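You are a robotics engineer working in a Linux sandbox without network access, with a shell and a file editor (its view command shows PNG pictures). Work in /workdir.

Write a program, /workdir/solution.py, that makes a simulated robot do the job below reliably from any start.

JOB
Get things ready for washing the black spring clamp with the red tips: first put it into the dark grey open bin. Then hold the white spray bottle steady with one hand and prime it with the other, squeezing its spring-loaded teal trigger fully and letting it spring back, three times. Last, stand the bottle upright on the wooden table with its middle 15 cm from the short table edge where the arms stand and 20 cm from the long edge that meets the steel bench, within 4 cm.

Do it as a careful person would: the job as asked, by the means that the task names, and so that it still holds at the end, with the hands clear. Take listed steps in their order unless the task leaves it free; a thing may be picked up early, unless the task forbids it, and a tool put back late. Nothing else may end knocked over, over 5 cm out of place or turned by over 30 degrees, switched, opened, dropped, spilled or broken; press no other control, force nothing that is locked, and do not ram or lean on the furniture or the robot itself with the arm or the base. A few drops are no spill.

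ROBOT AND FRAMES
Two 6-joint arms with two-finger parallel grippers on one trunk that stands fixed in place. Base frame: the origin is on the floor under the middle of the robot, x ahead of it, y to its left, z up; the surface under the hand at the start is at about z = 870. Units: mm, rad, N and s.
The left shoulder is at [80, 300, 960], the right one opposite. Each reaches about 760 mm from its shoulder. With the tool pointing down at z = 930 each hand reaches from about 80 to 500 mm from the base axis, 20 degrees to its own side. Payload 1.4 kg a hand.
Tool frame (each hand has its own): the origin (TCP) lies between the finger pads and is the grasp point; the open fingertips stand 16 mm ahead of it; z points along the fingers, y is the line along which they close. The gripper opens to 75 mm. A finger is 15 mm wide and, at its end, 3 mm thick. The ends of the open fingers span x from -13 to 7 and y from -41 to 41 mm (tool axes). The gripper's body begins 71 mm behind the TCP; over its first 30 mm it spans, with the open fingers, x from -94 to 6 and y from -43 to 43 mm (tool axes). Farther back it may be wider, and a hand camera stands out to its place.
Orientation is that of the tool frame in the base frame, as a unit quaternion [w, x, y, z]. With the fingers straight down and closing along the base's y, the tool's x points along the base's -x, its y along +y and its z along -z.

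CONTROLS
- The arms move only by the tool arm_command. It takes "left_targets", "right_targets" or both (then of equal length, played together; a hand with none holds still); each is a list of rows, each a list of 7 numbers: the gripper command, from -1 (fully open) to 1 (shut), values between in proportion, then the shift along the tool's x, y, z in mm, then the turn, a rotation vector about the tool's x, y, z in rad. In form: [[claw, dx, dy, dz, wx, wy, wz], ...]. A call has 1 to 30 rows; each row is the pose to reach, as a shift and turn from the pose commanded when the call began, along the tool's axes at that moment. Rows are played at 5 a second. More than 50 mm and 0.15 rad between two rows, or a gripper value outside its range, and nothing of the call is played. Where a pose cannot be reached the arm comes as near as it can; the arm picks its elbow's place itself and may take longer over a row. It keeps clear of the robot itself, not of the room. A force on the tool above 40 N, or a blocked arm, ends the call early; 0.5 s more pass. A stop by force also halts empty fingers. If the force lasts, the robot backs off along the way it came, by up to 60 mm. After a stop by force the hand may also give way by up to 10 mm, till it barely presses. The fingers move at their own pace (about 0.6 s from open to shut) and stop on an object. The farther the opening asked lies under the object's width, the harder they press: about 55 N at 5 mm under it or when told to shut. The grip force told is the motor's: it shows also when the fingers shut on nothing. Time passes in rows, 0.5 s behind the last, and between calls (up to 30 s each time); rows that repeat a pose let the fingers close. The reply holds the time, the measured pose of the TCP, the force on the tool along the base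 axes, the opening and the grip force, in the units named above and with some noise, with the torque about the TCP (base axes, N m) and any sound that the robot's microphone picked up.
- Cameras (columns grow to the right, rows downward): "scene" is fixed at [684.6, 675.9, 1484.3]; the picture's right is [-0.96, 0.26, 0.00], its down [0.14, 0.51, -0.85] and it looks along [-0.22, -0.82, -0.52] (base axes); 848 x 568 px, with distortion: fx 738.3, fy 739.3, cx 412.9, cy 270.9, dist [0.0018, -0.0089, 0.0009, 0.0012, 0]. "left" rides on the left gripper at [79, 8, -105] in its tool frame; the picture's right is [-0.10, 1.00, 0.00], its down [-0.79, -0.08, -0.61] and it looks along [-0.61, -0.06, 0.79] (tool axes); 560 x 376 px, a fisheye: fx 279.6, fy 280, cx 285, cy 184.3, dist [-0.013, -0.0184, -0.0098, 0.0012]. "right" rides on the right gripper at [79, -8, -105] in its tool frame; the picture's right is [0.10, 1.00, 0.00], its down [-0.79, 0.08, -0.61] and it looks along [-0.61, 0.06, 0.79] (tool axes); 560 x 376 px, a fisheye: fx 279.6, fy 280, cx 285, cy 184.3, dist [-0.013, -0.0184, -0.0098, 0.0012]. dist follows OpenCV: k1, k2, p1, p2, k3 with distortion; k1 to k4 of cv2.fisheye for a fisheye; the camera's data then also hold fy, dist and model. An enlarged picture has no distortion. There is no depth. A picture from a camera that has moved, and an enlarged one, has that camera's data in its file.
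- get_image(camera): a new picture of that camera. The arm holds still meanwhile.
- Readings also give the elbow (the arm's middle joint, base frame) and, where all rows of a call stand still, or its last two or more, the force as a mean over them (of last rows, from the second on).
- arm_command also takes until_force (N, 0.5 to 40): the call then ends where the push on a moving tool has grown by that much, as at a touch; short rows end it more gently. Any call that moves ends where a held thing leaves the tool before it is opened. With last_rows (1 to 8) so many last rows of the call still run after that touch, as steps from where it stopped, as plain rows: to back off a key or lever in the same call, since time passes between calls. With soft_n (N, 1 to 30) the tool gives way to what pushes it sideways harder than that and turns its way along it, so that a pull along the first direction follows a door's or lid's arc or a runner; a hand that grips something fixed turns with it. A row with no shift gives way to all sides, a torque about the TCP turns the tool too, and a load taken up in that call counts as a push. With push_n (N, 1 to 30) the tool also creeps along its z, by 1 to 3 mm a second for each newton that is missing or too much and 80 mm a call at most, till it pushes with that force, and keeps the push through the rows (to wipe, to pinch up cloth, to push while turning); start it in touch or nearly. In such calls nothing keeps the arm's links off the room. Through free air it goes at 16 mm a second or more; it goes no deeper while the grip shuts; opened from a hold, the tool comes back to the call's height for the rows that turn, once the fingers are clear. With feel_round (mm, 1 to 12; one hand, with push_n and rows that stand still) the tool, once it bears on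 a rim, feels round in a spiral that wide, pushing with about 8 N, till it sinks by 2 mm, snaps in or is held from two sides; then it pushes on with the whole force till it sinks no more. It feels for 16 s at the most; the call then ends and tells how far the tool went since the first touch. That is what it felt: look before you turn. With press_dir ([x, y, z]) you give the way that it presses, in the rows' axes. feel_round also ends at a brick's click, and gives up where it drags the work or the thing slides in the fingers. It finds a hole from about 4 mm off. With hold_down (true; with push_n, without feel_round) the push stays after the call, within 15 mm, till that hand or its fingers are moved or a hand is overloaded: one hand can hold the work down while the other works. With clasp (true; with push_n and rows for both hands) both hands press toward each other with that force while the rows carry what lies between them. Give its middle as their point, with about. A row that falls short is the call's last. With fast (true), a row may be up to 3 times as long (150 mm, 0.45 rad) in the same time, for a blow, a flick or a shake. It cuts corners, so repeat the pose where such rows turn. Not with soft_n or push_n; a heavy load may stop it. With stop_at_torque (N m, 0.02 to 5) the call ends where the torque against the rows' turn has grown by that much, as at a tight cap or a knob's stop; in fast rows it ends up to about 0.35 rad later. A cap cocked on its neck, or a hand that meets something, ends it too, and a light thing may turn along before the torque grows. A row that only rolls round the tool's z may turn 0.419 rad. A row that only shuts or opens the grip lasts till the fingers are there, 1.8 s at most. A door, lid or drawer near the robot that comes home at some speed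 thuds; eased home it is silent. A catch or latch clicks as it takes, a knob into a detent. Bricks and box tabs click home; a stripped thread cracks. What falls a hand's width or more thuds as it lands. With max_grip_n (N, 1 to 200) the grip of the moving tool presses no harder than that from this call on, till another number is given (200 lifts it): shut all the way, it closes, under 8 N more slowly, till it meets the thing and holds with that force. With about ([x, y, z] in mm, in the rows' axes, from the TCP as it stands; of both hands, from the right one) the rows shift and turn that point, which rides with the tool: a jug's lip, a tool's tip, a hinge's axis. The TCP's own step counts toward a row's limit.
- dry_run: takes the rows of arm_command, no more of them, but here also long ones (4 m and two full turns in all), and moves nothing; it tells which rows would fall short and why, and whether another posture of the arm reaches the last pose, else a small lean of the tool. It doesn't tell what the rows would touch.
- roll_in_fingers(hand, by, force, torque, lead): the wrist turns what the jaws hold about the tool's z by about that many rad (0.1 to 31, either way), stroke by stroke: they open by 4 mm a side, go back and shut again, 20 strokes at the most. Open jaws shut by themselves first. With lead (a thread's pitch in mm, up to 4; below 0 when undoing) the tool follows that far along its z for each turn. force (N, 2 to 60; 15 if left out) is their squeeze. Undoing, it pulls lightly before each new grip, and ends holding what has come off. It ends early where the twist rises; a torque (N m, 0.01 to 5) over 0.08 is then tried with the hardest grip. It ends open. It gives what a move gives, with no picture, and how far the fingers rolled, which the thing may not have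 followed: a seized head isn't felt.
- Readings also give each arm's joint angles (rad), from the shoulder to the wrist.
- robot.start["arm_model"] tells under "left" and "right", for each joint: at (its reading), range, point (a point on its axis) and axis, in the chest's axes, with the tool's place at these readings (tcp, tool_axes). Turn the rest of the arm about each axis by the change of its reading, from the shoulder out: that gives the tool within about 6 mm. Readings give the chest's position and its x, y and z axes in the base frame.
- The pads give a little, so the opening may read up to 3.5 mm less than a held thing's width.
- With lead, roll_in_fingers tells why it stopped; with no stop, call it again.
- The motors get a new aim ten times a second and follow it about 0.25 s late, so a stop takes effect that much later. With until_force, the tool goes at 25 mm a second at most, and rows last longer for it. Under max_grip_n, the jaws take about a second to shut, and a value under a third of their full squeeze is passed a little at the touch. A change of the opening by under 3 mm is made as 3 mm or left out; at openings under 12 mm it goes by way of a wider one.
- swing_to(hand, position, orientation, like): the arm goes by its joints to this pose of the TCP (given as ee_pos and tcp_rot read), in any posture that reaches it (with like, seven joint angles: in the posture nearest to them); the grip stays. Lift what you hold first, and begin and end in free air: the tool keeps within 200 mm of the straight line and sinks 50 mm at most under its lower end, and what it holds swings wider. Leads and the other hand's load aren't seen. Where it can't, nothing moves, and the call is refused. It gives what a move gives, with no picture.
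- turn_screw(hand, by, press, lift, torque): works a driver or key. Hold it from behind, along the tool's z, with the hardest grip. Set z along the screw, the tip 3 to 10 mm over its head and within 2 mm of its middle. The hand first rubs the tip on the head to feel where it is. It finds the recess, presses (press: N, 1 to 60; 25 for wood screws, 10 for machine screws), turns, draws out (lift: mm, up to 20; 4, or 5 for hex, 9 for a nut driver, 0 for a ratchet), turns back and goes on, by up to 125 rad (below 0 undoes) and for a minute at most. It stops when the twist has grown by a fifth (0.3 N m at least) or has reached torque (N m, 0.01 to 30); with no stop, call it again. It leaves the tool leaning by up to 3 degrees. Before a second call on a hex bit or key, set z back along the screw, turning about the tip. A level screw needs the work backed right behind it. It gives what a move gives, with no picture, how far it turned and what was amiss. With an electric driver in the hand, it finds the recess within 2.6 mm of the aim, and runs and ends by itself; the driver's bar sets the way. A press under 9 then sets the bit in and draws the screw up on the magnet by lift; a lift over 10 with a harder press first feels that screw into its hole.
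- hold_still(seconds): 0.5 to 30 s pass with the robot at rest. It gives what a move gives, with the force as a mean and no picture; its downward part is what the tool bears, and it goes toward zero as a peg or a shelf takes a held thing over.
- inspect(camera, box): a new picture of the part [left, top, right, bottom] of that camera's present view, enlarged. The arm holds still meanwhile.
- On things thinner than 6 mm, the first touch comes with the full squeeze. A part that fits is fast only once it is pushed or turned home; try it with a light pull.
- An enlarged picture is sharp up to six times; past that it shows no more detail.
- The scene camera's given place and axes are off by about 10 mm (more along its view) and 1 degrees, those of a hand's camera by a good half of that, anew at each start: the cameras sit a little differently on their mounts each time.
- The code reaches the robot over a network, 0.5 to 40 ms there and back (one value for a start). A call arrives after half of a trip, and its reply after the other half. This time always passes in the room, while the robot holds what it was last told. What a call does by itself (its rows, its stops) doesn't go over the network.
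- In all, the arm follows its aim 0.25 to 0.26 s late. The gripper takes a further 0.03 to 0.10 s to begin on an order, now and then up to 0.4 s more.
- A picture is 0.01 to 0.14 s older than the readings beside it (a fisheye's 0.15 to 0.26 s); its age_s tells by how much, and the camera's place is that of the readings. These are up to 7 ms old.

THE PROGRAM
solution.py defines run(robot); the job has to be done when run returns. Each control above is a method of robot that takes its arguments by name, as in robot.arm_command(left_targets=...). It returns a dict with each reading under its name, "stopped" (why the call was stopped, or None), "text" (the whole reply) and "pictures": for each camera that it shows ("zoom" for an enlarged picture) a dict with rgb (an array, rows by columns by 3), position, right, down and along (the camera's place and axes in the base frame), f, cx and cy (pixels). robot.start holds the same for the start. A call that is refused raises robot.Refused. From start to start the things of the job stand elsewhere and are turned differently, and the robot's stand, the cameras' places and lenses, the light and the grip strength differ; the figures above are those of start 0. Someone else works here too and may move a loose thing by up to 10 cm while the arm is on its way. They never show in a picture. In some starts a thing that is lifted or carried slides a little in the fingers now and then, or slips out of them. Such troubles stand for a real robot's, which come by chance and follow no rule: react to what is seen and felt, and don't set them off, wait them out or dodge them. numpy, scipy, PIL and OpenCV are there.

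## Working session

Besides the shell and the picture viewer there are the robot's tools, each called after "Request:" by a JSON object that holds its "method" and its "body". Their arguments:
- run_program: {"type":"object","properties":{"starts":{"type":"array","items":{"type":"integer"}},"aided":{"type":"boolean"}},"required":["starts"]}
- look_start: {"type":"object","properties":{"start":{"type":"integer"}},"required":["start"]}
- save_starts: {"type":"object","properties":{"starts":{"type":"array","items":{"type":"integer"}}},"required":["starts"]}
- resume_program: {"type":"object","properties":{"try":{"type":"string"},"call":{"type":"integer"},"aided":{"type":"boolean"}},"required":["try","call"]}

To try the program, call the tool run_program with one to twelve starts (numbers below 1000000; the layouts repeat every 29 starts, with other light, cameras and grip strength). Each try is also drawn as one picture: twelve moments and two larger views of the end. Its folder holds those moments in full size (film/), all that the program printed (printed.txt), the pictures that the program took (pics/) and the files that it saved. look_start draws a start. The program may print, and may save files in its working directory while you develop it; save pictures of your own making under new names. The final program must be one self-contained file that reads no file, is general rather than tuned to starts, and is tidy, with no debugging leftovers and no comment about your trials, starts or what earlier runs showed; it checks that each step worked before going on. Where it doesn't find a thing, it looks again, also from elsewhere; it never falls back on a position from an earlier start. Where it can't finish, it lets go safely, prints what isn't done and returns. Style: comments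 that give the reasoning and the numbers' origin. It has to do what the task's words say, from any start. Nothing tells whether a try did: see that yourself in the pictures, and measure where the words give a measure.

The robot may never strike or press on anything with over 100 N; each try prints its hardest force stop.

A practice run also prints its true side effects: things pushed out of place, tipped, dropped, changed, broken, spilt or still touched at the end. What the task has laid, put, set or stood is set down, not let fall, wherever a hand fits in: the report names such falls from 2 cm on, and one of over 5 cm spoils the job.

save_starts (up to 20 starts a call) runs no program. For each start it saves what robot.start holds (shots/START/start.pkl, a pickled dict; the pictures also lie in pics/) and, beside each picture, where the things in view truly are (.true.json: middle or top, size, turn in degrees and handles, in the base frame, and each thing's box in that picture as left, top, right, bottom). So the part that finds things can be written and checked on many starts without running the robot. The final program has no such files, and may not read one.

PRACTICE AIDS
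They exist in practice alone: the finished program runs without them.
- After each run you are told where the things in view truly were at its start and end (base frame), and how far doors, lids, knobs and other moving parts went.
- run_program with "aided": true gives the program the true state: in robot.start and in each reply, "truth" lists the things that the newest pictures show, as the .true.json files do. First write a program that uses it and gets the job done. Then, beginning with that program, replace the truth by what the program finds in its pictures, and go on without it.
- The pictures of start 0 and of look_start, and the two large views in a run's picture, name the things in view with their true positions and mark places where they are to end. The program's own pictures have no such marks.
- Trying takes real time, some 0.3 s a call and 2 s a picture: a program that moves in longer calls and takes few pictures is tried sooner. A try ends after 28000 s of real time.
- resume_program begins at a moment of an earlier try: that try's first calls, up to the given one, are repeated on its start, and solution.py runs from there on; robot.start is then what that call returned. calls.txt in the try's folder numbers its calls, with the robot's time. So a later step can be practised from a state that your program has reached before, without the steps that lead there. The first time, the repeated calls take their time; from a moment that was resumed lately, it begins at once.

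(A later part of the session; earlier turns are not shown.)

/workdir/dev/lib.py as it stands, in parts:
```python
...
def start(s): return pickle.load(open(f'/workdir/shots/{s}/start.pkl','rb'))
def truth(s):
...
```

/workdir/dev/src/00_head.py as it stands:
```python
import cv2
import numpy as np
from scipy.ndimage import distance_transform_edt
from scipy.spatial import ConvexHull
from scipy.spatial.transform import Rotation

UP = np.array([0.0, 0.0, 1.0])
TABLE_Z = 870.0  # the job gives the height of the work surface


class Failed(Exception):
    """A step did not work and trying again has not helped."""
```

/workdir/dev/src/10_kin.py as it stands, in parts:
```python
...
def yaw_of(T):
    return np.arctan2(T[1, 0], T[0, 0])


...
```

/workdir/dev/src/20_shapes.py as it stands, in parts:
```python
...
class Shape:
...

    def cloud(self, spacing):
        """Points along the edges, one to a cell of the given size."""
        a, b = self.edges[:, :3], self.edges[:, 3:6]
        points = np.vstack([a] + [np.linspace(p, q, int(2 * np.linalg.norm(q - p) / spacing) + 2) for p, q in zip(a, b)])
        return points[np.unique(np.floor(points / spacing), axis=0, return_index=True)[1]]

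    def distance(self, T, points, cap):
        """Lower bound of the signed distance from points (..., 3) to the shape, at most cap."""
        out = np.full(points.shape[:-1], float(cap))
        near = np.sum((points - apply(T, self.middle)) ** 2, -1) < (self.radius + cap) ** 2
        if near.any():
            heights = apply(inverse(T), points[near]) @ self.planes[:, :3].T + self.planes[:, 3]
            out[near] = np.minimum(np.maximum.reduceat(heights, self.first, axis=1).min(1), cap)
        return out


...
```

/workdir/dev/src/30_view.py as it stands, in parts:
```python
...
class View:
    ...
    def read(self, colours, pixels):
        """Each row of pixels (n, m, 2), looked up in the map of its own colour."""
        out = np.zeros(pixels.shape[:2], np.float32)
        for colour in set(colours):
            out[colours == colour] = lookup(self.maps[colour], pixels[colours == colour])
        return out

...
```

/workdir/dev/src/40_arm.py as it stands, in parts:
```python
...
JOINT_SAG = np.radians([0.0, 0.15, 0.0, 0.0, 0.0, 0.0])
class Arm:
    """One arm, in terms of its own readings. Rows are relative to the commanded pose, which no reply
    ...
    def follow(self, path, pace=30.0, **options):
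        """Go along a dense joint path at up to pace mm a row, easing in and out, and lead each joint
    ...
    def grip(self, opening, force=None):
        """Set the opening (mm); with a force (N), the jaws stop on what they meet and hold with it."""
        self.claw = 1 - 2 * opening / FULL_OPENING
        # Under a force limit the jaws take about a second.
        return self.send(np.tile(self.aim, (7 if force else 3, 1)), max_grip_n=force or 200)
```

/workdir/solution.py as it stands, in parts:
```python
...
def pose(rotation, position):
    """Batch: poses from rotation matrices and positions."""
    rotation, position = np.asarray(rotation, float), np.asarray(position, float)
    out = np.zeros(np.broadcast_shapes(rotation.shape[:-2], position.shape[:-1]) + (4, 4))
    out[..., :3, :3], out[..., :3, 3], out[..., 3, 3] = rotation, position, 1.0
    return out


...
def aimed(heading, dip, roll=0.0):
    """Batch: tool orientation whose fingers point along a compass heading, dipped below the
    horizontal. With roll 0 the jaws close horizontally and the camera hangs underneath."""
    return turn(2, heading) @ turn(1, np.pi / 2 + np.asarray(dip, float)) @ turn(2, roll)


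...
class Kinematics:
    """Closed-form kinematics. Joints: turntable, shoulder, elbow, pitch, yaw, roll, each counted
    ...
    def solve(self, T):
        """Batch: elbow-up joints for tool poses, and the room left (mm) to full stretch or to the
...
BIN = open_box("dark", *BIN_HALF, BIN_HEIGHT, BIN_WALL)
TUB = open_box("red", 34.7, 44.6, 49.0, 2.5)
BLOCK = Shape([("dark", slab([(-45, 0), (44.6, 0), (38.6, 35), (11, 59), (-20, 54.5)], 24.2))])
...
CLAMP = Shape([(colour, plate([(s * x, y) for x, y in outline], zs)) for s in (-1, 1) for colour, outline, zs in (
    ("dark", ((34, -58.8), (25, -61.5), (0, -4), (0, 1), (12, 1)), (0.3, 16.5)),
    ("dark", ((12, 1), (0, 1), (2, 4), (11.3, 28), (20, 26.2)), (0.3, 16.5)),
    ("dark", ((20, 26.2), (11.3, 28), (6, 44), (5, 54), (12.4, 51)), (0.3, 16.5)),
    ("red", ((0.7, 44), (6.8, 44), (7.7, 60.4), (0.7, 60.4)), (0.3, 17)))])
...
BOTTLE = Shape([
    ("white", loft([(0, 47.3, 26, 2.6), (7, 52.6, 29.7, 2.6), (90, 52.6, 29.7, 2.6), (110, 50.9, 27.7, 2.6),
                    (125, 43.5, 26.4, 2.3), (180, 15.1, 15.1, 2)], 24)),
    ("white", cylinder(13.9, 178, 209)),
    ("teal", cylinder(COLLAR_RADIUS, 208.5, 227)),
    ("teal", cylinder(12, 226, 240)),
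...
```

```bash
cd /workdir; cat dev/src/37_mount.py dev/src/40_arm.py dev/src/45_room.py
```

```text
def true_mount(picture, mount):
    """Where a hand's camera really sits, from the open fingers' outline in its picture, and the share of
    that outline which was found. The told place is off by about 5 mm, too much for the trigger."""
    camera = Body(mount)
    view = View(picture, camera, np.eye(4))
    fingers = Shape([("robot", part) for part in finger_parts(FULL_OPENING, range(len(FINGER)), blade=3)])
    # The fingers' own grey, from spots that lie on them wherever the camera sits.
    spots = [(x, side * y, z) for side in (-1, 1) for x, y, z in ((3, 52, -45), (3, 50, -35), (3, 54, -50), (0, 45, -30))]
    grey = np.median(lookup(view.rgb, view.project(np.array(spots, float))[0][None])[0], axis=0)
    r, g, b = np.moveaxis(view.rgb, -1, 0)
    warmer = (r - b) / (r + b + 10) - (grey[0] - grey[2]) / (grey[0] + grey[2] + 10)
    view.maps["robot"] = ramp(g / grey[1], 2.1, 1.4) * ramp(warmer, 0.24, 0.12)
    prior, moved = np.linalg.inv(spread((5, 3.5, 5), 0.5)), np.zeros(6)
    for reach in (26, 22, 18, 14, 10, 8, 6, 4, 3, 3):
        points, normals, colours = fingers.outline(np.eye(4), view.eye, 1.5)
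        keep = np.isinf(fingers.cast(np.eye(4), view.eye, points + 1.2 * normals)[0])
        keep &= np.where(points[:, 0] > -10, points[:, 2] > -60, points[:, 2] > -30)  # the rest is hidden
        points, normals = points[keep], normals[keep]
        offset, height, _ = view.edges(points, normals, colours[keep], reach)
        J = -np.c_[normals, np.cross(points - view.eye, normals)]
        weight = 0.6 * height / (1 + (offset / max(0.5, 0.16 * reach)) ** 2) ** 1.5
        step = np.linalg.solve(prior + J.T @ (weight[:, None] * J), J.T @ (weight * offset) - prior @ moved)
        moved += step
        camera.T = pose(from_rotvec(step[3:]) @ camera.T[:3, :3], camera.T[:3, 3] + step[:3])
    return camera.T, np.mean((height > 0) & (abs(offset) < 0.7))


# ---------------------------------------------------------------- moving an arm
# Joint friction: a moving joint comes to rest this far short of its command (from the readings).
JOINT_LAG = np.radians([0.25, 0.75, 0.35, 0.4, 0.35, 0.35])
JOINT_SAG = np.radians([0.0, 0.15, 0.0, 0.0, 0.0, 0.0])


class Arm:
    """One arm, in terms of its own readings. Rows are relative to the commanded pose, which no reply
    tells, so that is tracked here, as joint angles (aim)."""

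    def __init__(self, robot, side):
        self.robot, self.side, self.kin = robot, side, Kinematics(robot.start, side)
        self.claw, self.stopped = -1.0, None
        self.note(robot.start)
        self.aim = self.q.copy()

    def note(self, reply):
        w, x, y, z = reply[self.side + "_tcp_rot"]
        self.read = pose(Rotation.from_quat([x, y, z, w]).as_matrix(), reply[self.side + "_ee_pos"])
        self.q = self.kin.solve(self.read)[0]  # steadier than the joints' own readings
        self.width = reply[self.side + "_width"]

    def send(self, aims, claws=None, **options):
        """Play joint commands, one per row. False if the robot ended the move early."""
        claws = np.full(len(aims), self.claw) if claws is None else claws
        for first in range(0, len(aims), 30):
            part = aims[first:first + 30]
            steps = inverse(self.kin.forward(self.aim)) @ self.kin.forward(part)
            rows = np.c_[claws[first:first + 30], steps[:, :3, 3], rotvec(steps[:, :3, :3])]
            reply = self.robot.arm_command(**{self.side + "_targets": rows.tolist()}, **options)
            self.note(reply)
            self.stopped = reply["stopped"]
            if self.stopped:
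                # After a stop the robot moves its command back to where the tool is.
                self.aim = self.q.copy()
                return False
            self.aim = part[-1].copy()
        return True

    def follow(self, path, pace=30.0, **options):
        """Go along a dense joint path at up to pace mm a row, easing in and out, and lead each joint
        by its lag."""
        path = np.vstack([self.q, path])
        poses = self.kin.forward(path)
        moves = inverse(poses[:-1]) @ poses[1:]
        # 300 mm a radian keeps the turn per row under the limit of 0.15 rad at any pace used here.
        lengths = np.maximum(np.linalg.norm(moves[:, :3, 3], axis=1), 300 * np.linalg.norm(rotvec(moves[:, :3, :3]), axis=1))
        along = np.r_[0, np.cumsum(lengths + 1e-6)]
        time = np.linspace(0, 1, int(1.4 * along[-1] / pace) + 4)
        at = along[-1] * (0.2 * time + 0.8 * time ** 2 * (3 - 2 * time))
        wanted = np.column_stack([np.interp(at, along, joint) for joint in path.T])
        lead, aims = self.aim - self.q + JOINT_SAG, []
        for change, q in zip(np.diff(wanted, axis=0), wanted[1:]):
            # A joint that has next to no way to go keeps its command, and so stays where it is.
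            moving = abs(change) > 1e-5
            lead = np.where(moving, np.clip(lead + 8 * change, -JOINT_LAG, JOINT_LAG), lead)
            aims.append(q + lead - JOINT_SAG)
        return self.send(np.array(aims + aims[-1:] * 2), **options)

    def nudge(self, target, tolerance):
        """One correction toward a pose close by, with as few joints as will do, since each joint
        that moves adds its own stick-slip. False if none is needed."""
        def miss(q):
            moves = inverse(target) @ self.kin.forward(q)
            # 100 mm a radian: about what a turn does to the ends of the hand.
            return np.concatenate([moves[..., :3, 3], 100 * rotvec(moves[..., :3, :3])], -1)

        error = miss(self.q)
        if np.linalg.norm(error) < tolerance:
            return False
        J = (miss(self.q + 1e-3 * np.eye(6)) - error).T / 1e-3
        best = None
        for joints in np.indices([2] * 6).reshape(6, -1).T:
            A = J * joints
            step = -np.linalg.solve(A.T @ A + 15 ** 2 * np.eye(6), A.T @ error)
            # Stick-slip leaves a joint about 0.15 degrees from where it was sent.
            cost = np.sum((error + A @ step) ** 2) + np.sum((A * np.radians(0.15)) ** 2)
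            if best is None or cost < best[0]:
                best = cost, step
        step = best[1]
        if not np.any(abs(step) > 1e-4):
            return False
        lead = self.aim - self.q + JOINT_SAG
        way = np.sign(step)
        lead = np.where(abs(step) > 1e-4, way * np.maximum(way * lead, JOINT_LAG), lead)
        aim = self.q + step + lead - JOINT_SAG
        self.send(self.aim + np.array([0.5, 1, 1, 1])[:, None] * (aim - self.aim))
        return True

    def grip(self, opening, force=None):
        """Set the opening (mm); with a force (N), the jaws stop on what they meet and hold with it."""
        self.claw = 1 - 2 * opening / FULL_OPENING
        # Under a force limit the jaws take about a second.
        return self.send(np.tile(self.aim, (7 if force else 3, 1)), max_grip_n=force or 200)


# ---------------------------------------------------------------- keeping clear
FAR = 40.0  # clearances are not told apart beyond this


class Field:
    """Signed distance to a union of convex parts, up to FAR, looked up in a 2 mm grid."""

    def __init__(self, parts):
        corners = np.vstack(parts)
        self.origin = corners.min(0) - FAR - 2
        axes = [np.arange(a, b + FAR + 4, 2.0) for a, b in zip(self.origin, corners.max(0))]
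        solid = np.zeros([len(axis) for axis in axes], bool)
        for part in parts:
            ranges = [np.flatnonzero((axis > a - 1) & (axis < b + 1)) for axis, a, b in zip(axes, part.min(0), part.max(0))]
            cells = np.stack(np.meshgrid(*[axis[r] for axis, r in zip(axes, ranges)], indexing="ij"), -1)
            planes = np.unique(ConvexHull(part).equations.round(5), axis=0)
            solid[np.ix_(*ranges)] |= np.max(cells @ planes[:, :3].T + planes[:, 3], -1) < 0.8
        distance = distance_transform_edt(~solid) - distance_transform_edt(solid)
        self.grid = np.minimum(2 * distance, FAR).astype(np.float32)

    def __call__(self, x, y, z):
        cells = [np.clip((v - o) * 0.5 + 0.5, 0, n - 1).astype(np.intp)
                 for v, o, n in zip((x, y, z), self.origin.tolist(), self.grid.shape)]
        return self.grid[tuple(cells)]


class HandRoom:
    """Distance from a hand to points."""

    def __init__(self):
        self.finger, self.body = Field(finger_parts(0, (0, 3, 6, 9))[3:]), Field(PALM + CAMERA)

    def __call__(self, T, width, points):
        """Batch in T (n, 4, 4): the least distance from the hand at that opening to the points."""
        out = np.full(len(T), FAR)
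        for i in range(0, len(T), 200):
            part = T[i:i + 200]
            # Nothing of the hand is farther than 150 mm from this point of it.
            middles = apply(part, np.array([0.0, 0.0, -90.0]))
            near = np.all((points > middles.min(0) - 150 - FAR) & (points < middles.max(0) + 150 + FAR), axis=1)
            if near.any():
                back = inverse(part).astype(np.float32)
                x, y, z = np.moveaxis(back[:, :3, :3] @ points[near].T.astype(np.float32) + back[:, :3, 3:], 1, 0)
                out[i:i + 200] = np.minimum(self.finger(x, abs(y) - float(width) / 2, z), self.body(x, y, z)).min(1)
        return out


def minimise(cost, ranges, tries=1500, seed=None):
    """Random search that closes in on its best finds. cost takes one array per (low, high) range.
    A seed is an earlier answer to start from. Gives the best values and their cost."""
    random = np.random.default_rng(0)
    low, high = np.array(ranges, float).T
    x = random.uniform(low, high, (tries, len(low)))
    if seed is not None:
        x[0] = np.clip(seed, low, high)
    c = cost(*x.T)
    for width, count in zip(0.16 * 0.68 ** np.arange(8), (24, 20, 16, 12, 8, 6, 4, 3)):
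        best = np.argsort(c)[:count]
        new = x[random.choice(best, 200)] + random.normal(0, width, (200, len(low))) * (high - low)
        new = np.clip(new, low, high)
        x, c = np.vstack([x[best], new]), np.r_[c[best], cost(*new.T)]
    return x[c.argmin()], c.min()


def short_of(value, wanted):
    return np.maximum(wanted - value, 0)
```

```bash
cd /workdir; cat dev/lib.py dev/t_scene.py dev/t_hand.py dev/src/exp_motion.py; cat solution.py | tail -80
```

```text
import sys,glob,time;sys.path.insert(0,'/workdir/dev')
from u import *
for _f in sorted(glob.glob('/workdir/dev/src/[0-9]*.py')): exec(compile(open(_f).read(),_f,'exec'))
def start(s): return pickle.load(open(f'/workdir/shots/{s}/start.pkl','rb'))
def truth(s):
    T={}
    for k in (s%29,s%29+29):
      for c in ['left','right','scene']:
        try: L=json.load(open(f'/workdir/shots/{k}/pics/000_{c}.true.json'))['things']
        except FileNotFoundError: continue
        for x in L: T[(x['name'],tuple(x['centre']))]=x
    out={}
    for t in T.values():
        c=t['centre'];y=np.radians(t.get('yaw',0))
        if t['name']=='spring clamp': out['clamp']=on_table(c[0],c[1],y)
        if t['name']=='parts bin': out['bin']=on_table(c[0],c[1],y)
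        if t['name']=='parts tub' and c[0]<1000: out['tub']=on_table(c[0],c[1],y)
        if t['name']=='spray bottle': out['bottle']=on_table(c[0]+1.5,c[1],y+np.pi)
        if t['name']=='work table': out['table']=on_table(c[0]-1550,c[1]-540,0)
        if t['name']=='hold-down block' and c[0]<1000: out['block1' if t['yaw']<90 else 'block2']=on_table(c[0],c[1],y)
    if 'tub' not in out and 'block2' in out: out['tub']=on_table(out['block2'][0,3]+45,out['block2'][1,3]-110,np.radians(3))
    if 'block2' not in out and 'block1' in out: out['block2']=on_table(out['block1'][0,3]+190,out['block1'][1,3]+85,np.radians(170))
    if 'tub' not in out: out['tub']=on_table(out['block2'][0,3]+45,out['block2'][1,3]-110,np.radians(3))
    return out
def overlay(W,view,scale=1,names=None):
    im=cv2.resize(view.picture['rgb'],None,fx=scale,fy=scale,interpolation=cv2.INTER_CUBIC).copy()
    for n in names or W.things():
        X,N,C=W.contour(view,n)
        if not len(X): continue
        o,h,px=view.edges(X,N,C,4);uv=view.project(X)[0]
        for p,g in zip(uv,(h>0)&(abs(o)<np.maximum(1.5*px,2))):
            cv2.circle(im,tuple(((p+.5)*scale*8-4).astype(int)),6,(0,255,0) if g else (255,0,255),-1,cv2.LINE_AA,3)
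    return im
exec(open('/workdir/dev/lib.py').read())
def screens(st):
    out=[]
    for side in('left','right'):
        K=Kinematics(st,side);F=K.links(K.from_readings(st[side+'_joint angles']))
        out+=list(zip(LINKS,map(Body,F[:3])))+[(hand_shape(75,12),Body(F[3]))]
    return out
def scene_world(p,scr):
    W=World();W.screens=scr;cam=Body(camera_pose(p));W.put('scene',cam,spread(10,1));v=View(p,cam,np.eye(4))
    for n,(sh,key,per) in THINGS.items():
        W.adopt(v,n,sh,W.search(v,sh,key,per,WORK_AREA))
    W.adopt(v,'table',TABLE,W.search_table(v),spread((15,15,.2),(.1,.1,1.5)))
    W.fit(v,W.things(),(4,3,3))
    return W,v
def compare(W,v,tr):
    if 'block1' in W and (np.linalg.norm(W['block1'][:2,3]-tr['block1'][:2,3])>80):
        tr=dict(tr);tr['block1'],tr['block2']=tr['block2'],tr['block1']
    ref=np.median([W[n][:2,3]-tr[n][:2,3] for n in W.things()],0);o=f'off {ref.round()} '
    for n in list(THINGS)+['table']:
        if n not in W: o+=f'| {n[:2]} MISSING ';continue
        d=W[n][:2,3]-tr[n][:2,3]-ref;a=np.degrees(wrap(yaw_of(W[n])-yaw_of(tr[n]),THINGS[n][2] if n in THINGS else 6.3))
        s,c=W.support(v,n)
        o+=f'| {n[:2]} {d[0]:.0f},{d[1]:.0f},{a:.0f} {s*100:.0f}% '
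    return o
if __name__=='__main__':
  for s in map(int,sys.argv[1:]):
    st=start(s);t=time.time();W,v=scene_world(st['pictures']['scene'],screens(st))
    print(s,compare(W,v,truth(s)),'%.1fs'%(time.time()-t),flush=True)
    save(f'/tmp/ov{s}.png',overlay(W,v,2))
exec(open('/workdir/dev/t_scene.py').read().split("if __name__")[0])
def tool(st,side):
    q=st[side+'_tcp_rot'];return pose(Rotation.from_quat([q[1],q[2],q[3],q[0]]).as_matrix(),st[side+'_ee_pos'])
def d6(A,B):
    return (B[:3,3]-A[:3,3]).round(1),np.degrees(rotvec(A[:3,:3].T@B[:3,:3])).round(1)
def handview(W,side,p,read,mount,w,deg=6):
    W.put(side,Body(read),spread(8,3));W.screens=[(hand_shape(w,2,False),W.bodies[side])]
    v=View(p,W.bodies[side],mount);t=time.time();names=[n for n in W.things() if n!='table']
    W.align(v,names,deg);W.fit(v,names,(12,9,6,4,3,3))
    print(side,*d6(read,W[side]),'sd',np.sqrt(np.diag(W.cov)[W.slot(side)][:3]).round(1),' '.join('%s %.0f/%d'%(n[:2],100*W.support(v,n)[0],W.support(v,n)[1]) for n in names),'%.1fs'%(time.time()-t))
    return v
if __name__=='__main__':
  ims=[]
  for s in(10,9):
    st=start(s);D=pickle.load(open(f'/workdir/runs/009_start{s}/data.pkl','rb'))[2];M={}
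    W=World()
    for n,T in truth(s).items(): W.put(n,Body(T,THINGS[n][0] if n in THINGS else TABLE),spread(.3,.2))
    for tag,side,p,T,q,w,_,_ in D:
        if side=='scene' or tag in('w50','w25','w0','survey2','survey3'):continue
        if tag in('start','survey','survey1','w75'):
            m0=inverse(T)@camera_pose(p);m,sh=true_mount(p,m0);print(tag,side,'mount',*d6(m0,m),round(sh,2))
            if tag=='start':M[side]=m;continue
        print(s,tag,end=' ');v=handview(W,side,p,T,M[side],w);ims.append(overlay(W,v,.85))
  save('/tmp/m.png',vcat([hcat(ims[i:i+4]) for i in range(0,len(ims),4)]))

class Arm:
    def __init__(s,robot,side):
        s.robot,s.side=robot,side; s.kin=Kinematics(robot.start,side); s.claw=-1.0; s.note(robot.start)
    def note(s,r):
        if s.side+'_ee_pos' not in r: return r
        q=r[s.side+'_tcp_rot']; s.T=pose(Rotation.from_quat([q[1],q[2],q[3],q[0]]).as_matrix(),r[s.side+'_ee_pos'])
        s.q=s.kin.from_readings(r[s.side+'_joint angles']); s.force=np.array(r[s.side+'_force']); s.width=r[s.side+'_width']; s.r=r
        return r
    def play(s,path,**kw):
        base=s.T
        for i in range(0,len(path),30):
            rel=inverse(base)@np.array(path[i:i+30])
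            rows=[[s.claw,*map(float,t[:3,3]),*map(float,rotvec(t[:3,:3]))] for t in rel]
            r=s.note(s.robot.arm_command(**{s.side+'_targets':rows},**kw))
            if r['stopped']: print('STOP',r['stopped']); return r
            base=path[min(i+30,len(path))-1]
        return r
    def joint_to(s,T,step=30):
        q1,room=s.kin.solve(T); q0,_=s.kin.solve(s.T)
        if room<0: print('unreachable',room,q1); return
        dense=s.kin.forward(q0+np.linspace(0,1,200)[:,None]*(q1-q0))
        d=np.array([max(a/step,b/.1) for a,b in (gap(dense[i],dense[i+1]) for i in range(199))])
        n=int(np.ceil(d.sum()*1.3))+1
        u=np.linspace(0,1,n+1)[1:]; u=.6*u+.4*(u*u*(3-2*u))
        f=np.interp(u*d.sum(),np.r_[0,d.cumsum()],np.linspace(0,1,200))
        return s.play(list(s.kin.forward(q0+f[:,None]*(q1-q0))))
    def line_to(s,T,step=20,**kw):
        a,b=gap(s.T,T); n=int(max(a/step,b/.08))+1
        return s.play(list(blend(s.T,T,np.linspace(0,1,n+1)[1:])),**kw)
    def grip(s,claw,**kw):
        s.claw=claw; return s.play([s.T,s.T],**kw)
    def err(s,T):
        return (s.T[:3,3]-T[:3,3]).round(1), np.degrees(rotvec(s.T[:3,:3]@T[:3,:3].T)).round(1)
def proj(p,X):
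    c=(np.asarray(X)-p['position'])@np.array([p['right'],p['down'],p['along']]).T
    return c[...,:2]/c[...,2:]*p['f']+[p['cx'],p['cy']]
            part = aims[first:first + 30]
            steps = inverse(self.kin.forward(self.aim)) @ self.kin.forward(part)
            rows = np.c_[claws[first:first + 30], steps[:, :3, 3], rotvec(steps[:, :3, :3])]
            reply = self.robot.arm_command(**{self.side + "_targets": rows.tolist()}, **options)
            self.note(reply)
            self.stopped = reply["stopped"]
            if self.stopped:
                # After a stop the robot moves its command back to where the tool is.
                self.aim = self.q.copy()
                return False
            self.aim = part[-1].copy()
        return True

    def follow(self, path, pace=30.0, **options):
        """Go along a dense joint path at up to pace mm a row, easing in and out, and lead each joint
        by its lag."""
        path = np.vstack([self.q, path])
        poses = self.kin.forward(path)
        moves = inverse(poses[:-1]) @ poses[1:]
        # 300 mm a radian keeps the turn per row under the limit of 0.15 rad at any pace used here.
        lengths = np.maximum(np.linalg.norm(moves[:, :3, 3], axis=1), 300 * np.linalg.norm(rotvec(moves[:, :3, :3]), axis=1))
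        along = np.r_[0, np.cumsum(lengths + 1e-6)]
        time = np.linspace(0, 1, int(1.4 * along[-1] / pace) + 4)
        at = along[-1] * (0.2 * time + 0.8 * time ** 2 * (3 - 2 * time))
        wanted = np.column_stack([np.interp(at, along, joint) for joint in path.T])
        lead, aims = self.aim - self.q + JOINT_SAG, []
        for change, q in zip(np.diff(wanted, axis=0), wanted[1:]):
            # A joint that has next to no way to go keeps its command, and so stays where it is.
            moving = abs(change) > 1e-5
            lead = np.where(moving, np.clip(lead + 8 * change, -JOINT_LAG, JOINT_LAG), lead)
            aims.append(q + lead - JOINT_SAG)
        return self.send(np.array(aims + aims[-1:] * 2), **options)

    def nudge(self, target, tolerance):
        """One correction toward a pose close by, with as few joints as will do, since each joint
        that moves adds its own stick-slip. False if none is needed."""
        def miss(q):
            moves = inverse(target) @ self.kin.forward(q)
            # 100 mm a radian: about what a turn does to the ends of the hand.
            return np.concatenate([moves[..., :3, 3], 100 * rotvec(moves[..., :3, :3])], -1)

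        error = miss(self.q)
        if np.linalg.norm(error) < tolerance:
            return False
        J = (miss(self.q + 1e-3 * np.eye(6)) - error).T / 1e-3
        best = None
        for joints in np.indices([2] * 6).reshape(6, -1).T:
            A = J * joints
            step = -np.linalg.solve(A.T @ A + 15 ** 2 * np.eye(6), A.T @ error)
            # Stick-slip leaves a joint about 0.15 degrees from where it was sent.
            cost = np.sum((error + A @ step) ** 2) + np.sum((A * np.radians(0.15)) ** 2)
            if best is None or cost < best[0]:
                best = cost, step
        step = best[1]
        if not np.any(abs(step) > 1e-4):
            return False
        lead = self.aim - self.q + JOINT_SAG
        way = np.sign(step)
        lead = np.where(abs(step) > 1e-4, way * np.maximum(way * lead, JOINT_LAG), lead)
        aim = self.q + step + lead - JOINT_SAG
        self.send(self.aim + np.array([0.5, 1, 1, 1])[:, None] * (aim - self.aim))
        return True

    def grip(self, opening, force=None):
        """Set the opening (mm); with a force (N), the jaws stop on what they meet and hold with it."""
        self.claw = 1 - 2 * opening / FULL_OPENING
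        # Under a force limit the jaws take about a second.
        return self.send(np.tile(self.aim, (7 if force else 3, 1)), max_grip_n=force or 200)
import pickle
def run(robot):
    rng=np.random.default_rng(1);data=[]
    L,R=Arm(robot,'left'),Arm(robot,'right')
    for a,T in((L,pose(aimed(-.1,.7),[640,270,1010])),(R,pose(aimed(0,.3),[600,-330,1100]))):
        for U in (pose(aimed(0,1.4),[390,T[1,3],1000]),T):
            q,room=a.kin.solve(U);print(room);a.follow(a.q+np.linspace(0,1,60)[1:,None]*(q-a.q))
        for k in range(70):
            n=[1,4][k//35];used=rng.random(6)<.45
            aim=np.where(used,q+np.radians(rng.uniform(-1.3,1.3,6))*[1,1.3,1,1,1,1],a.aim);a0,q0=a.aim.copy(),a.q.copy()
            a.send(a0+np.r_[np.linspace(0,1,n+1)[1:],1,1][:,None]*(aim-a0));data.append((a.side,n,a0,q0,aim,a.q.copy()))
    pickle.dump(data,open('data.pkl','wb'))
```

View /workdir/start0/pics/000_scene.png

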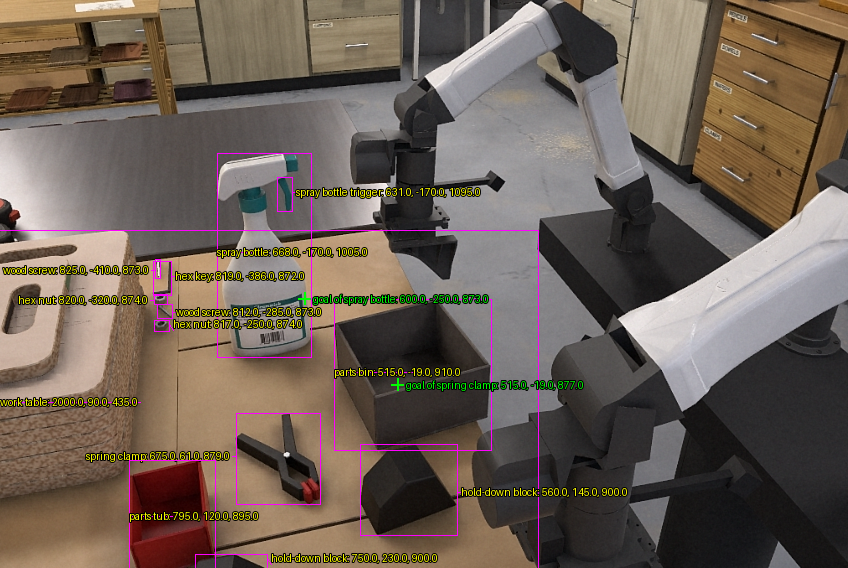

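```bash
cd /workdir; cat dev/proto.py | head -70; cat > /tmp/lay.py <<'E'
exec(open('/workdir/dev/lib.py').read())
for s in range(29):
    t=truth(s);c=t['table'][:2,3];f=lambda n:'%s %4.0f %4.0f %4.0f'%(n[:3],*(t[n][:2,3]),np.degrees(yaw_of(t[n])))
    print('%2d'%s,'corner',c.round().astype(int),'bin-rel',(t['bin'][:2,3]-c).round().astype(int),'|',f('bin'),f('clamp'),f('block1'),f('tub'), 'cam',np.round(start(s)['pictures']['scene']['position'][1]))
E
python3 /tmp/lay.py
```

```text
import sys;sys.path.insert(0,'/workdir/dev')
from u import *
exec(open('/workdir/dev/src/00_head.py').read());exec(open('/workdir/dev/src/10_kin.py').read())
def truth(s):
    T={}
    for c in ['left','right','scene']:
        for x in json.load(open(f'/workdir/shots/{s}/pics/000_{c}.true.json'))['things']:
            T[(x['name'],tuple(x['centre']))]=x
    return list(T.values())
def hand(w):
    P=[]
    for sg in(-1,1):
        for x,z,t in [(5,14,1.5),(-3,14,1.5),(5,0,2),(-19,0,2),(5,0,5),(5,-20,13),(5,-20,3),(-39,-20,5),(-59,-33,6),(4,-43,28),(4,-43,4),(-44,-43,28),(-91,-46,14),(4,-58,28),(-44,-58,28),(-91,-58,28),(5,-10,8),(5,-32,20),(5,-32,4),(5,-10,3)]:
            P.append((x,sg*(w/2+t),z,2))
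    for x in(3,-44,-90):
        for y in(-39,-20,0,20,39):
            for z in(-60,-76): P.append((x,y,z,4))
    for z in range(-100,-190,-20):P.append((-44,0,z,30))
    for x in range(-10,80,10):P.append((x,0,-115,6))
    P.append((86,0,-115,19))
    return np.array(P,float)
def box(t,size=None,off=(0,0,0)):
    return inverse(pose(turn(2,np.radians(t['yaw'])),t['centre'])@shift(*off)),np.array(size or t['size'])/2
def clear(T,P,boxes):
    X=apply(T,P[:,:3]);d=np.full(X.shape[:-1],1e3)
    for Ti,h in boxes:
        q=np.abs(X@Ti[:3,:3].T+Ti[:3,3])-h
        d=np.minimum(d,np.linalg.norm(np.maximum(q,0),axis=-1)+np.minimum(q.max(-1),0))
    return (d-P[:,3]).min(-1)
SITES=[('waist',0,2,0,24),('jaws',0,25,0,40),('jawsL',0,25,17,36),('jawsR',0,25,-17,36),('hL',-22,-42,-22,9),('hR',22,-42,22,9)]
def cands(C):
    out=[]
    for k,(n,x,y,a,w) in enumerate(SITES):
        al,be,de,fl=np.meshgrid(np.radians([-20,-10,0,10,20]),np.radians([-24,-16,-8,0,8,16,24]),np.radians(np.arange(30,101,3)),[-1,1],indexing='ij')
        al,be,de,fl=[v.ravel() for v in(al,be,de,fl)]
        R=turn(2,yaw_of(C)+np.radians(a)+al+fl*np.pi/2)@turn(0,be)@turn(1,np.pi/2+de)
        W=min(w+24,75)
        tips=np.array([[xx,sg*(W/2+1.5),16] for xx in(7,-5) for sg in(-1,1)])
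        low=(tips@np.swapaxes(R,1,2))[...,2].min(1)
        p=apply(C,[x,y,0.])-R@np.array([0,0,8.]);p[:,2]=TABLE_Z+1-low
        out.append((k,W,pose(R,p),al,be,de))
    return out
if __name__=='__main__':
  for s in range(29):
    st=pickle.load(open(f'/workdir/shots/{s}/start.pkl','rb'));K=Kinematics(st,'left')
    T=truth(s);c=[t for t in T if t['name']=='spring clamp'][0]
    C=on_table(*c['centre'][:2],np.radians(c['yaw']))
    B=[box(t) for t in T if t['name'] in('parts bin','parts tub','routing jig','spray bottle')]
    for t in T:
        if t['name']=='hold-down block':B+=[box(t,[90,50,24],(0,0,-18)),box(t,[70,50,44],(0,0,-8)),box(t,[50,44,60])]
    tab=[box(t) for t in T if t['name']=='work table']
    res=[]
    for k,W,P,al,be,de in cands(C):
        q,room=K.solve(P);ok=room>6
        if not ok.any():continue
        P,al,be,de,room=P[ok],al[ok],be[ok],de[ok],room[ok]
        H=hand(W);cl=np.minimum(clear(P,H,B),clear(P,H[H[:,2]<-30],tab))
        sc=np.minimum(cl,20)-abs(np.degrees(al))*.3-abs(np.degrees(be))*.5
        i=sc.argmax();res.append((round(sc[i]),SITES[k][0],round(cl[i]),round(np.degrees(al[i])),round(np.degrees(be[i])),round(np.degrees(de[i]))))
    print(s,c['centre'][:2],c['yaw'],sorted(res)[::-1][:3])
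 0 corner [ 450 -450] bin-rel [ 65 431] | bin  515  -19   97 cla  675   61   20 blo  560  145   10 tub  795  120    3 cam 676.0
 1 corner [ 450 -400] bin-rel [175 418] | bin  625   18  -92 cla  691  160   80 blo  560  165   10 tub  795  140    3 cam 708.0
 2 corner [ 450 -400] bin-rel [205 403] | bin  655    3    5 cla  739  220   80 blo  608  225   10 tub  843  200    3 cam -496.0
 3 corner [ 450 -400] bin-rel [113 501] | bin  563  101 -136 cla  691  270   80 blo  560  275   10 tub  795  250    3 cam 1041.0
 4 corner [ 450 -350] bin-rel [224 480] | bin  674  130    3 cla  741  270   80 blo  610  275   10 tub  845  250    3 cam 1060.0
 5 corner [ 450 -450] bin-rel [159 418] | bin  609  -32  153 cla  697  165  166 blo  560  200   10 tub  795  175    3 cam -452.0
 6 corner [ 450 -400] bin-rel [255 444] | bin  705   44   99 cla  749  220   80 blo  618  225   10 tub  853  200    3 cam 610.0
 7 corner [ 450 -400] bin-rel [249 410] | bin  699   10   -2 cla  747  220   80 blo  616  225   10 tub  851  200    3 cam 645.0
 8 corner [ 450 -400] bin-rel [ 83 410] | bin  533   10  -82 cla  720  220   80 blo  589  225   10 tub  824  200    3 cam 788.0
 9 corner [ 500 -400] bin-rel [ 75 437] | bin  575   37 -129 cla  741  264   80 blo  610  269   10 tub  845  244    3 cam 501.0
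10 corner [ 450 -350] bin-rel [ 75 362] | bin  525   12   92 cla  684  140    7 blo  569  236   10 tub  795  206    3 cam -641.0
11 corner [ 450 -350] bin-rel [227 456] | bin  677  106   35 cla  764  270   80 blo  633  275   10 tub  868  250    3 cam 682.0
12 corner [ 450 -400] bin-rel [ 72 424] | bin  522   24 -101 cla  691  178   80 blo  560  183   10 tub  795  158    3 cam -575.0
13 corner [ 450 -400] bin-rel [160 414] | bin  610   14   86 cla  691  257   80 blo  560  262   10 tub  795  237    3 cam 531.0
14 corner [ 550 -300] bin-rel [ 63 385] | bin  613   85 -170 cla  806  223   -3 blo  660  288   10 tub  895  263    3 cam 1402.0
15 corner [ 450 -450] bin-rel [237 462] | bin  687   12  140 cla  691  208   80 blo  560  213   10 tub  795  188    3 cam -539.0
16 corner [ 450 -450] bin-rel [182 443] | bin  632   -7    2 cla  691  131   80 blo  560  136   10 tub  795  111    3 cam 1024.0
17 corner [ 450 -400] bin-rel [121 508] | bin  571  108  176 cla  691  268   80 blo  560  273   10 tub  795  248    3 cam -623.0
18 corner [ 450 -400] bin-rel [199 440] | bin  649   40  160 cla  691  267   80 blo  560  272   10 tub  795  247    3 cam -392.0
19 corner [ 450 -400] bin-rel [247 469] | bin  697   69   -9 cla  751  220   80 blo  620  225   10 tub  855  200    3 cam 955.0
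20 corner [ 500 -450] bin-rel [ 99 411] | bin  599  -39    4 cla  741  130   80 blo  610  135   10 tub  845  110    3 cam 713.0
21 corner [ 450 -450] bin-rel [224 480] | bin  674   30   97 cla  739  170   80 blo  608  175   10 tub  843  150    3 cam 1340.0
22 corner [ 450 -450] bin-rel [224 452] | bin  674    2   36 cla  691  206   80 blo  560  211   10 tub  795  186    3 cam -490.0
23 corner [ 450 -450] bin-rel [152 438] | bin  602  -12  -58 cla  737  170   80 blo  606  175   10 tub  841  150    3 cam 547.0
24 corner [ 450 -350] bin-rel [ 86 504] | bin  536  154   16 cla  692  261  170 blo  560  320   10 tub  795  295    3 cam -534.0
25 corner [ 450 -400] bin-rel [273 448] | bin  723   48   52 cla  691  274   80 blo  560  279   10 tub  795  254    3 cam -642.0
26 corner [ 450 -400] bin-rel [241 473] | bin  691   73   52 cla  694  340 -126 blo  645  225   10 tub  880  200    3 cam -469.0
27 corner [ 450 -400] bin-rel [ 81 428] | bin  531   28   99 cla  691  264   80 blo  560  269   10 tub  795  244    3 cam -563.0
28 corner [ 450 -450] bin-rel [122 476] | bin  572   26 -172 cla  725  170   80 blo  594  175   10 tub  829  150    3 cam 451.0
```

```bash
cd /workdir; python3 - <<'E'
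import re
p='dev/src/20_shapes.py';s=open(p).read()
old=s[s.index('    def cloud(self, spacing):'):s.index('    def distance(self, T, points, cap):')]
new='''    @cached_property
    def cloud(self):
        """Points on the surface, one to a cell of 6 mm. Corners go first, then edges, then faces."""
        points = self.corners + [np.linspace(e[:3], e[3:6], int(np.linalg.norm(e[3:6] - e[:3]) / 3) + 2) for e in self.edges]
        for corners in self.corners:
            for triangle in corners[ConvexHull(corners).simplices]:
                n = int(np.ptp(triangle, axis=0).max() / 4) + 1
                shares = np.array([(i, j, n - i - j) for i in range(n + 1) for j in range(n + 1 - i)]) / n
                points.append(shares @ triangle)
        points = np.vstack(points)
        return points[np.unique(np.floor(points / 6), axis=0, return_index=True)[1]]

'''
open(p,'w').write(s.replace(old,new))
p='dev/src/00_head.py';s=open(p).read()
open(p,'w').write('from functools import cached_property\n\n'+s)
p='dev/src/40_arm.py';s=open(p).read()
a=s.index('        lead = self.aim - self.q + JOINT_SAG\n        way');b=s.index('        return True\n\n    def grip')
s=s[:a]+'        self.follow([self.q + step], pace=8)\n'+s[b:]
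s=s.replace('self.aim - self.q + JOINT_SAG, []','self.aim - self.q + self.sag, []').replace('aims.append(q + lead - JOINT_SAG)','aims.append(q + lead - self.sag)')
s=s.replace('        self.aim = self.q.copy()\n\n    def note','        self.aim, self.sag = self.q.copy(), JOINT_SAG.copy()\n\n    def note')
open(p,'w').write(s)
E
cat > dev/x_table.py <<'E'

import pickle
def run(robot):
    data=[]
    L,R=Arm(robot,'left'),Arm(robot,'right')
    def go(a,T):
        q,room=a.kin.solve(T)
        if room<3: print('unreach',room);return False
        a.follow(a.q+np.linspace(0,1,60)[1:,None]*(q-a.q),pace=35);return True
    def pic(a,tag):
        p=robot.get_image(camera=a.side)['pictures'][a.side];data.append((tag,a.side,p,a.read.copy(),a.q.copy(),a.width))
    for a in (L,R):
        data.append(('start',a.side,robot.start['pictures'][a.side],a.read.copy(),a.q.copy(),a.width))
        go(a,pose(aimed(0,1.45),[380,a.read[1,3],1030]))
    R.grip(0)
    for i,T in enumerate((pose(aimed(0.15,1.45),[380,-230,1040]),pose(aimed(0.3,1.4),[400,-400,1040]))):
        if go(R,T): pic(R,'r%d'%i)
    go(L,pose(aimed(-.15,1.13),[500,240,1060]));pic(L,'survey')
    st={k:v for k,v in robot.start.items() if k!='pictures'};st['pictures']={'scene':robot.start['pictures']['scene']}
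    pickle.dump((st,data),open('data.pkl','wb'))
E
cat dev/src/[0-9]*.py dev/x_table.py > solution.py; python3 -c "
exec(open('/workdir/dev/lib.py').read())
for s in (BIN,TUB,BLOCK,CLAMP,BOTTLE):
    t=time.time();print(len(s.cloud),round(time.time()-t,2))
K=Kinematics(start(0),'right');print(np.degrees(K.low),np.degrees(K.high),K.root)
for T in (pose(aimed(0,1.45),[380,-300,1030]),pose(aimed(0.15,1.45),[380,-230,1040]),pose(aimed(0.3,1.4),[400,-400,1040])): q,r=K.solve(T);print(np.degrees(q).round(),r)
"; python3 -m pyflakes solution.py 2>/dev/null | head
```

```text
2444 0.04
608 0.01
624 0.0
356 0.01
2127 0.05
[-148.    -88.     13.76  -88.    -88.   -118.  ] [173. 118. 175.  88.  88. 118.] [  59.9 -299.9  960. ]
[-0. 15. 75. 83. -0. -0.] 10.217059975586396
[12. 18. 69. 86.  0.  3.] 3.929801582058541
[-15.  22.  64.  86.  -5. -32.] 3.5890675137482866
```

```bash
cd /workdir; python3 -c "
exec(open('/workdir/dev/lib.py').read())
K=Kinematics(start(0),'right')
for T in (pose(aimed(0.1,1.3),[410,-230,1030]),pose(aimed(0.0,1.3),[410,-400,1030])): q,r=K.solve(T);print(np.degrees(q).round(),r)
"; sed -i 's/pose(aimed(0.15,1.45),\[380,-230,1040\]),pose(aimed(0.3,1.4),\[400,-400,1040\])/pose(aimed(0.1,1.3),[410,-230,1030]),pose(aimed(0.0,1.3),[410,-400,1030])/' dev/x_table.py; cat dev/src/[0-9]*.py dev/x_table.py > solution.py; grep -n "410" solution.py
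```

```text
[11. 15. 75. 74.  1.  5.] 27.46708484085237
[-16.  17.  72.  75.  -4. -15.] 25.213379746755066
932:    for i,T in enumerate((pose(aimed(0.1,1.3),[410,-230,1030]),pose(aimed(0.0,1.3),[410,-400,1030]))):
```

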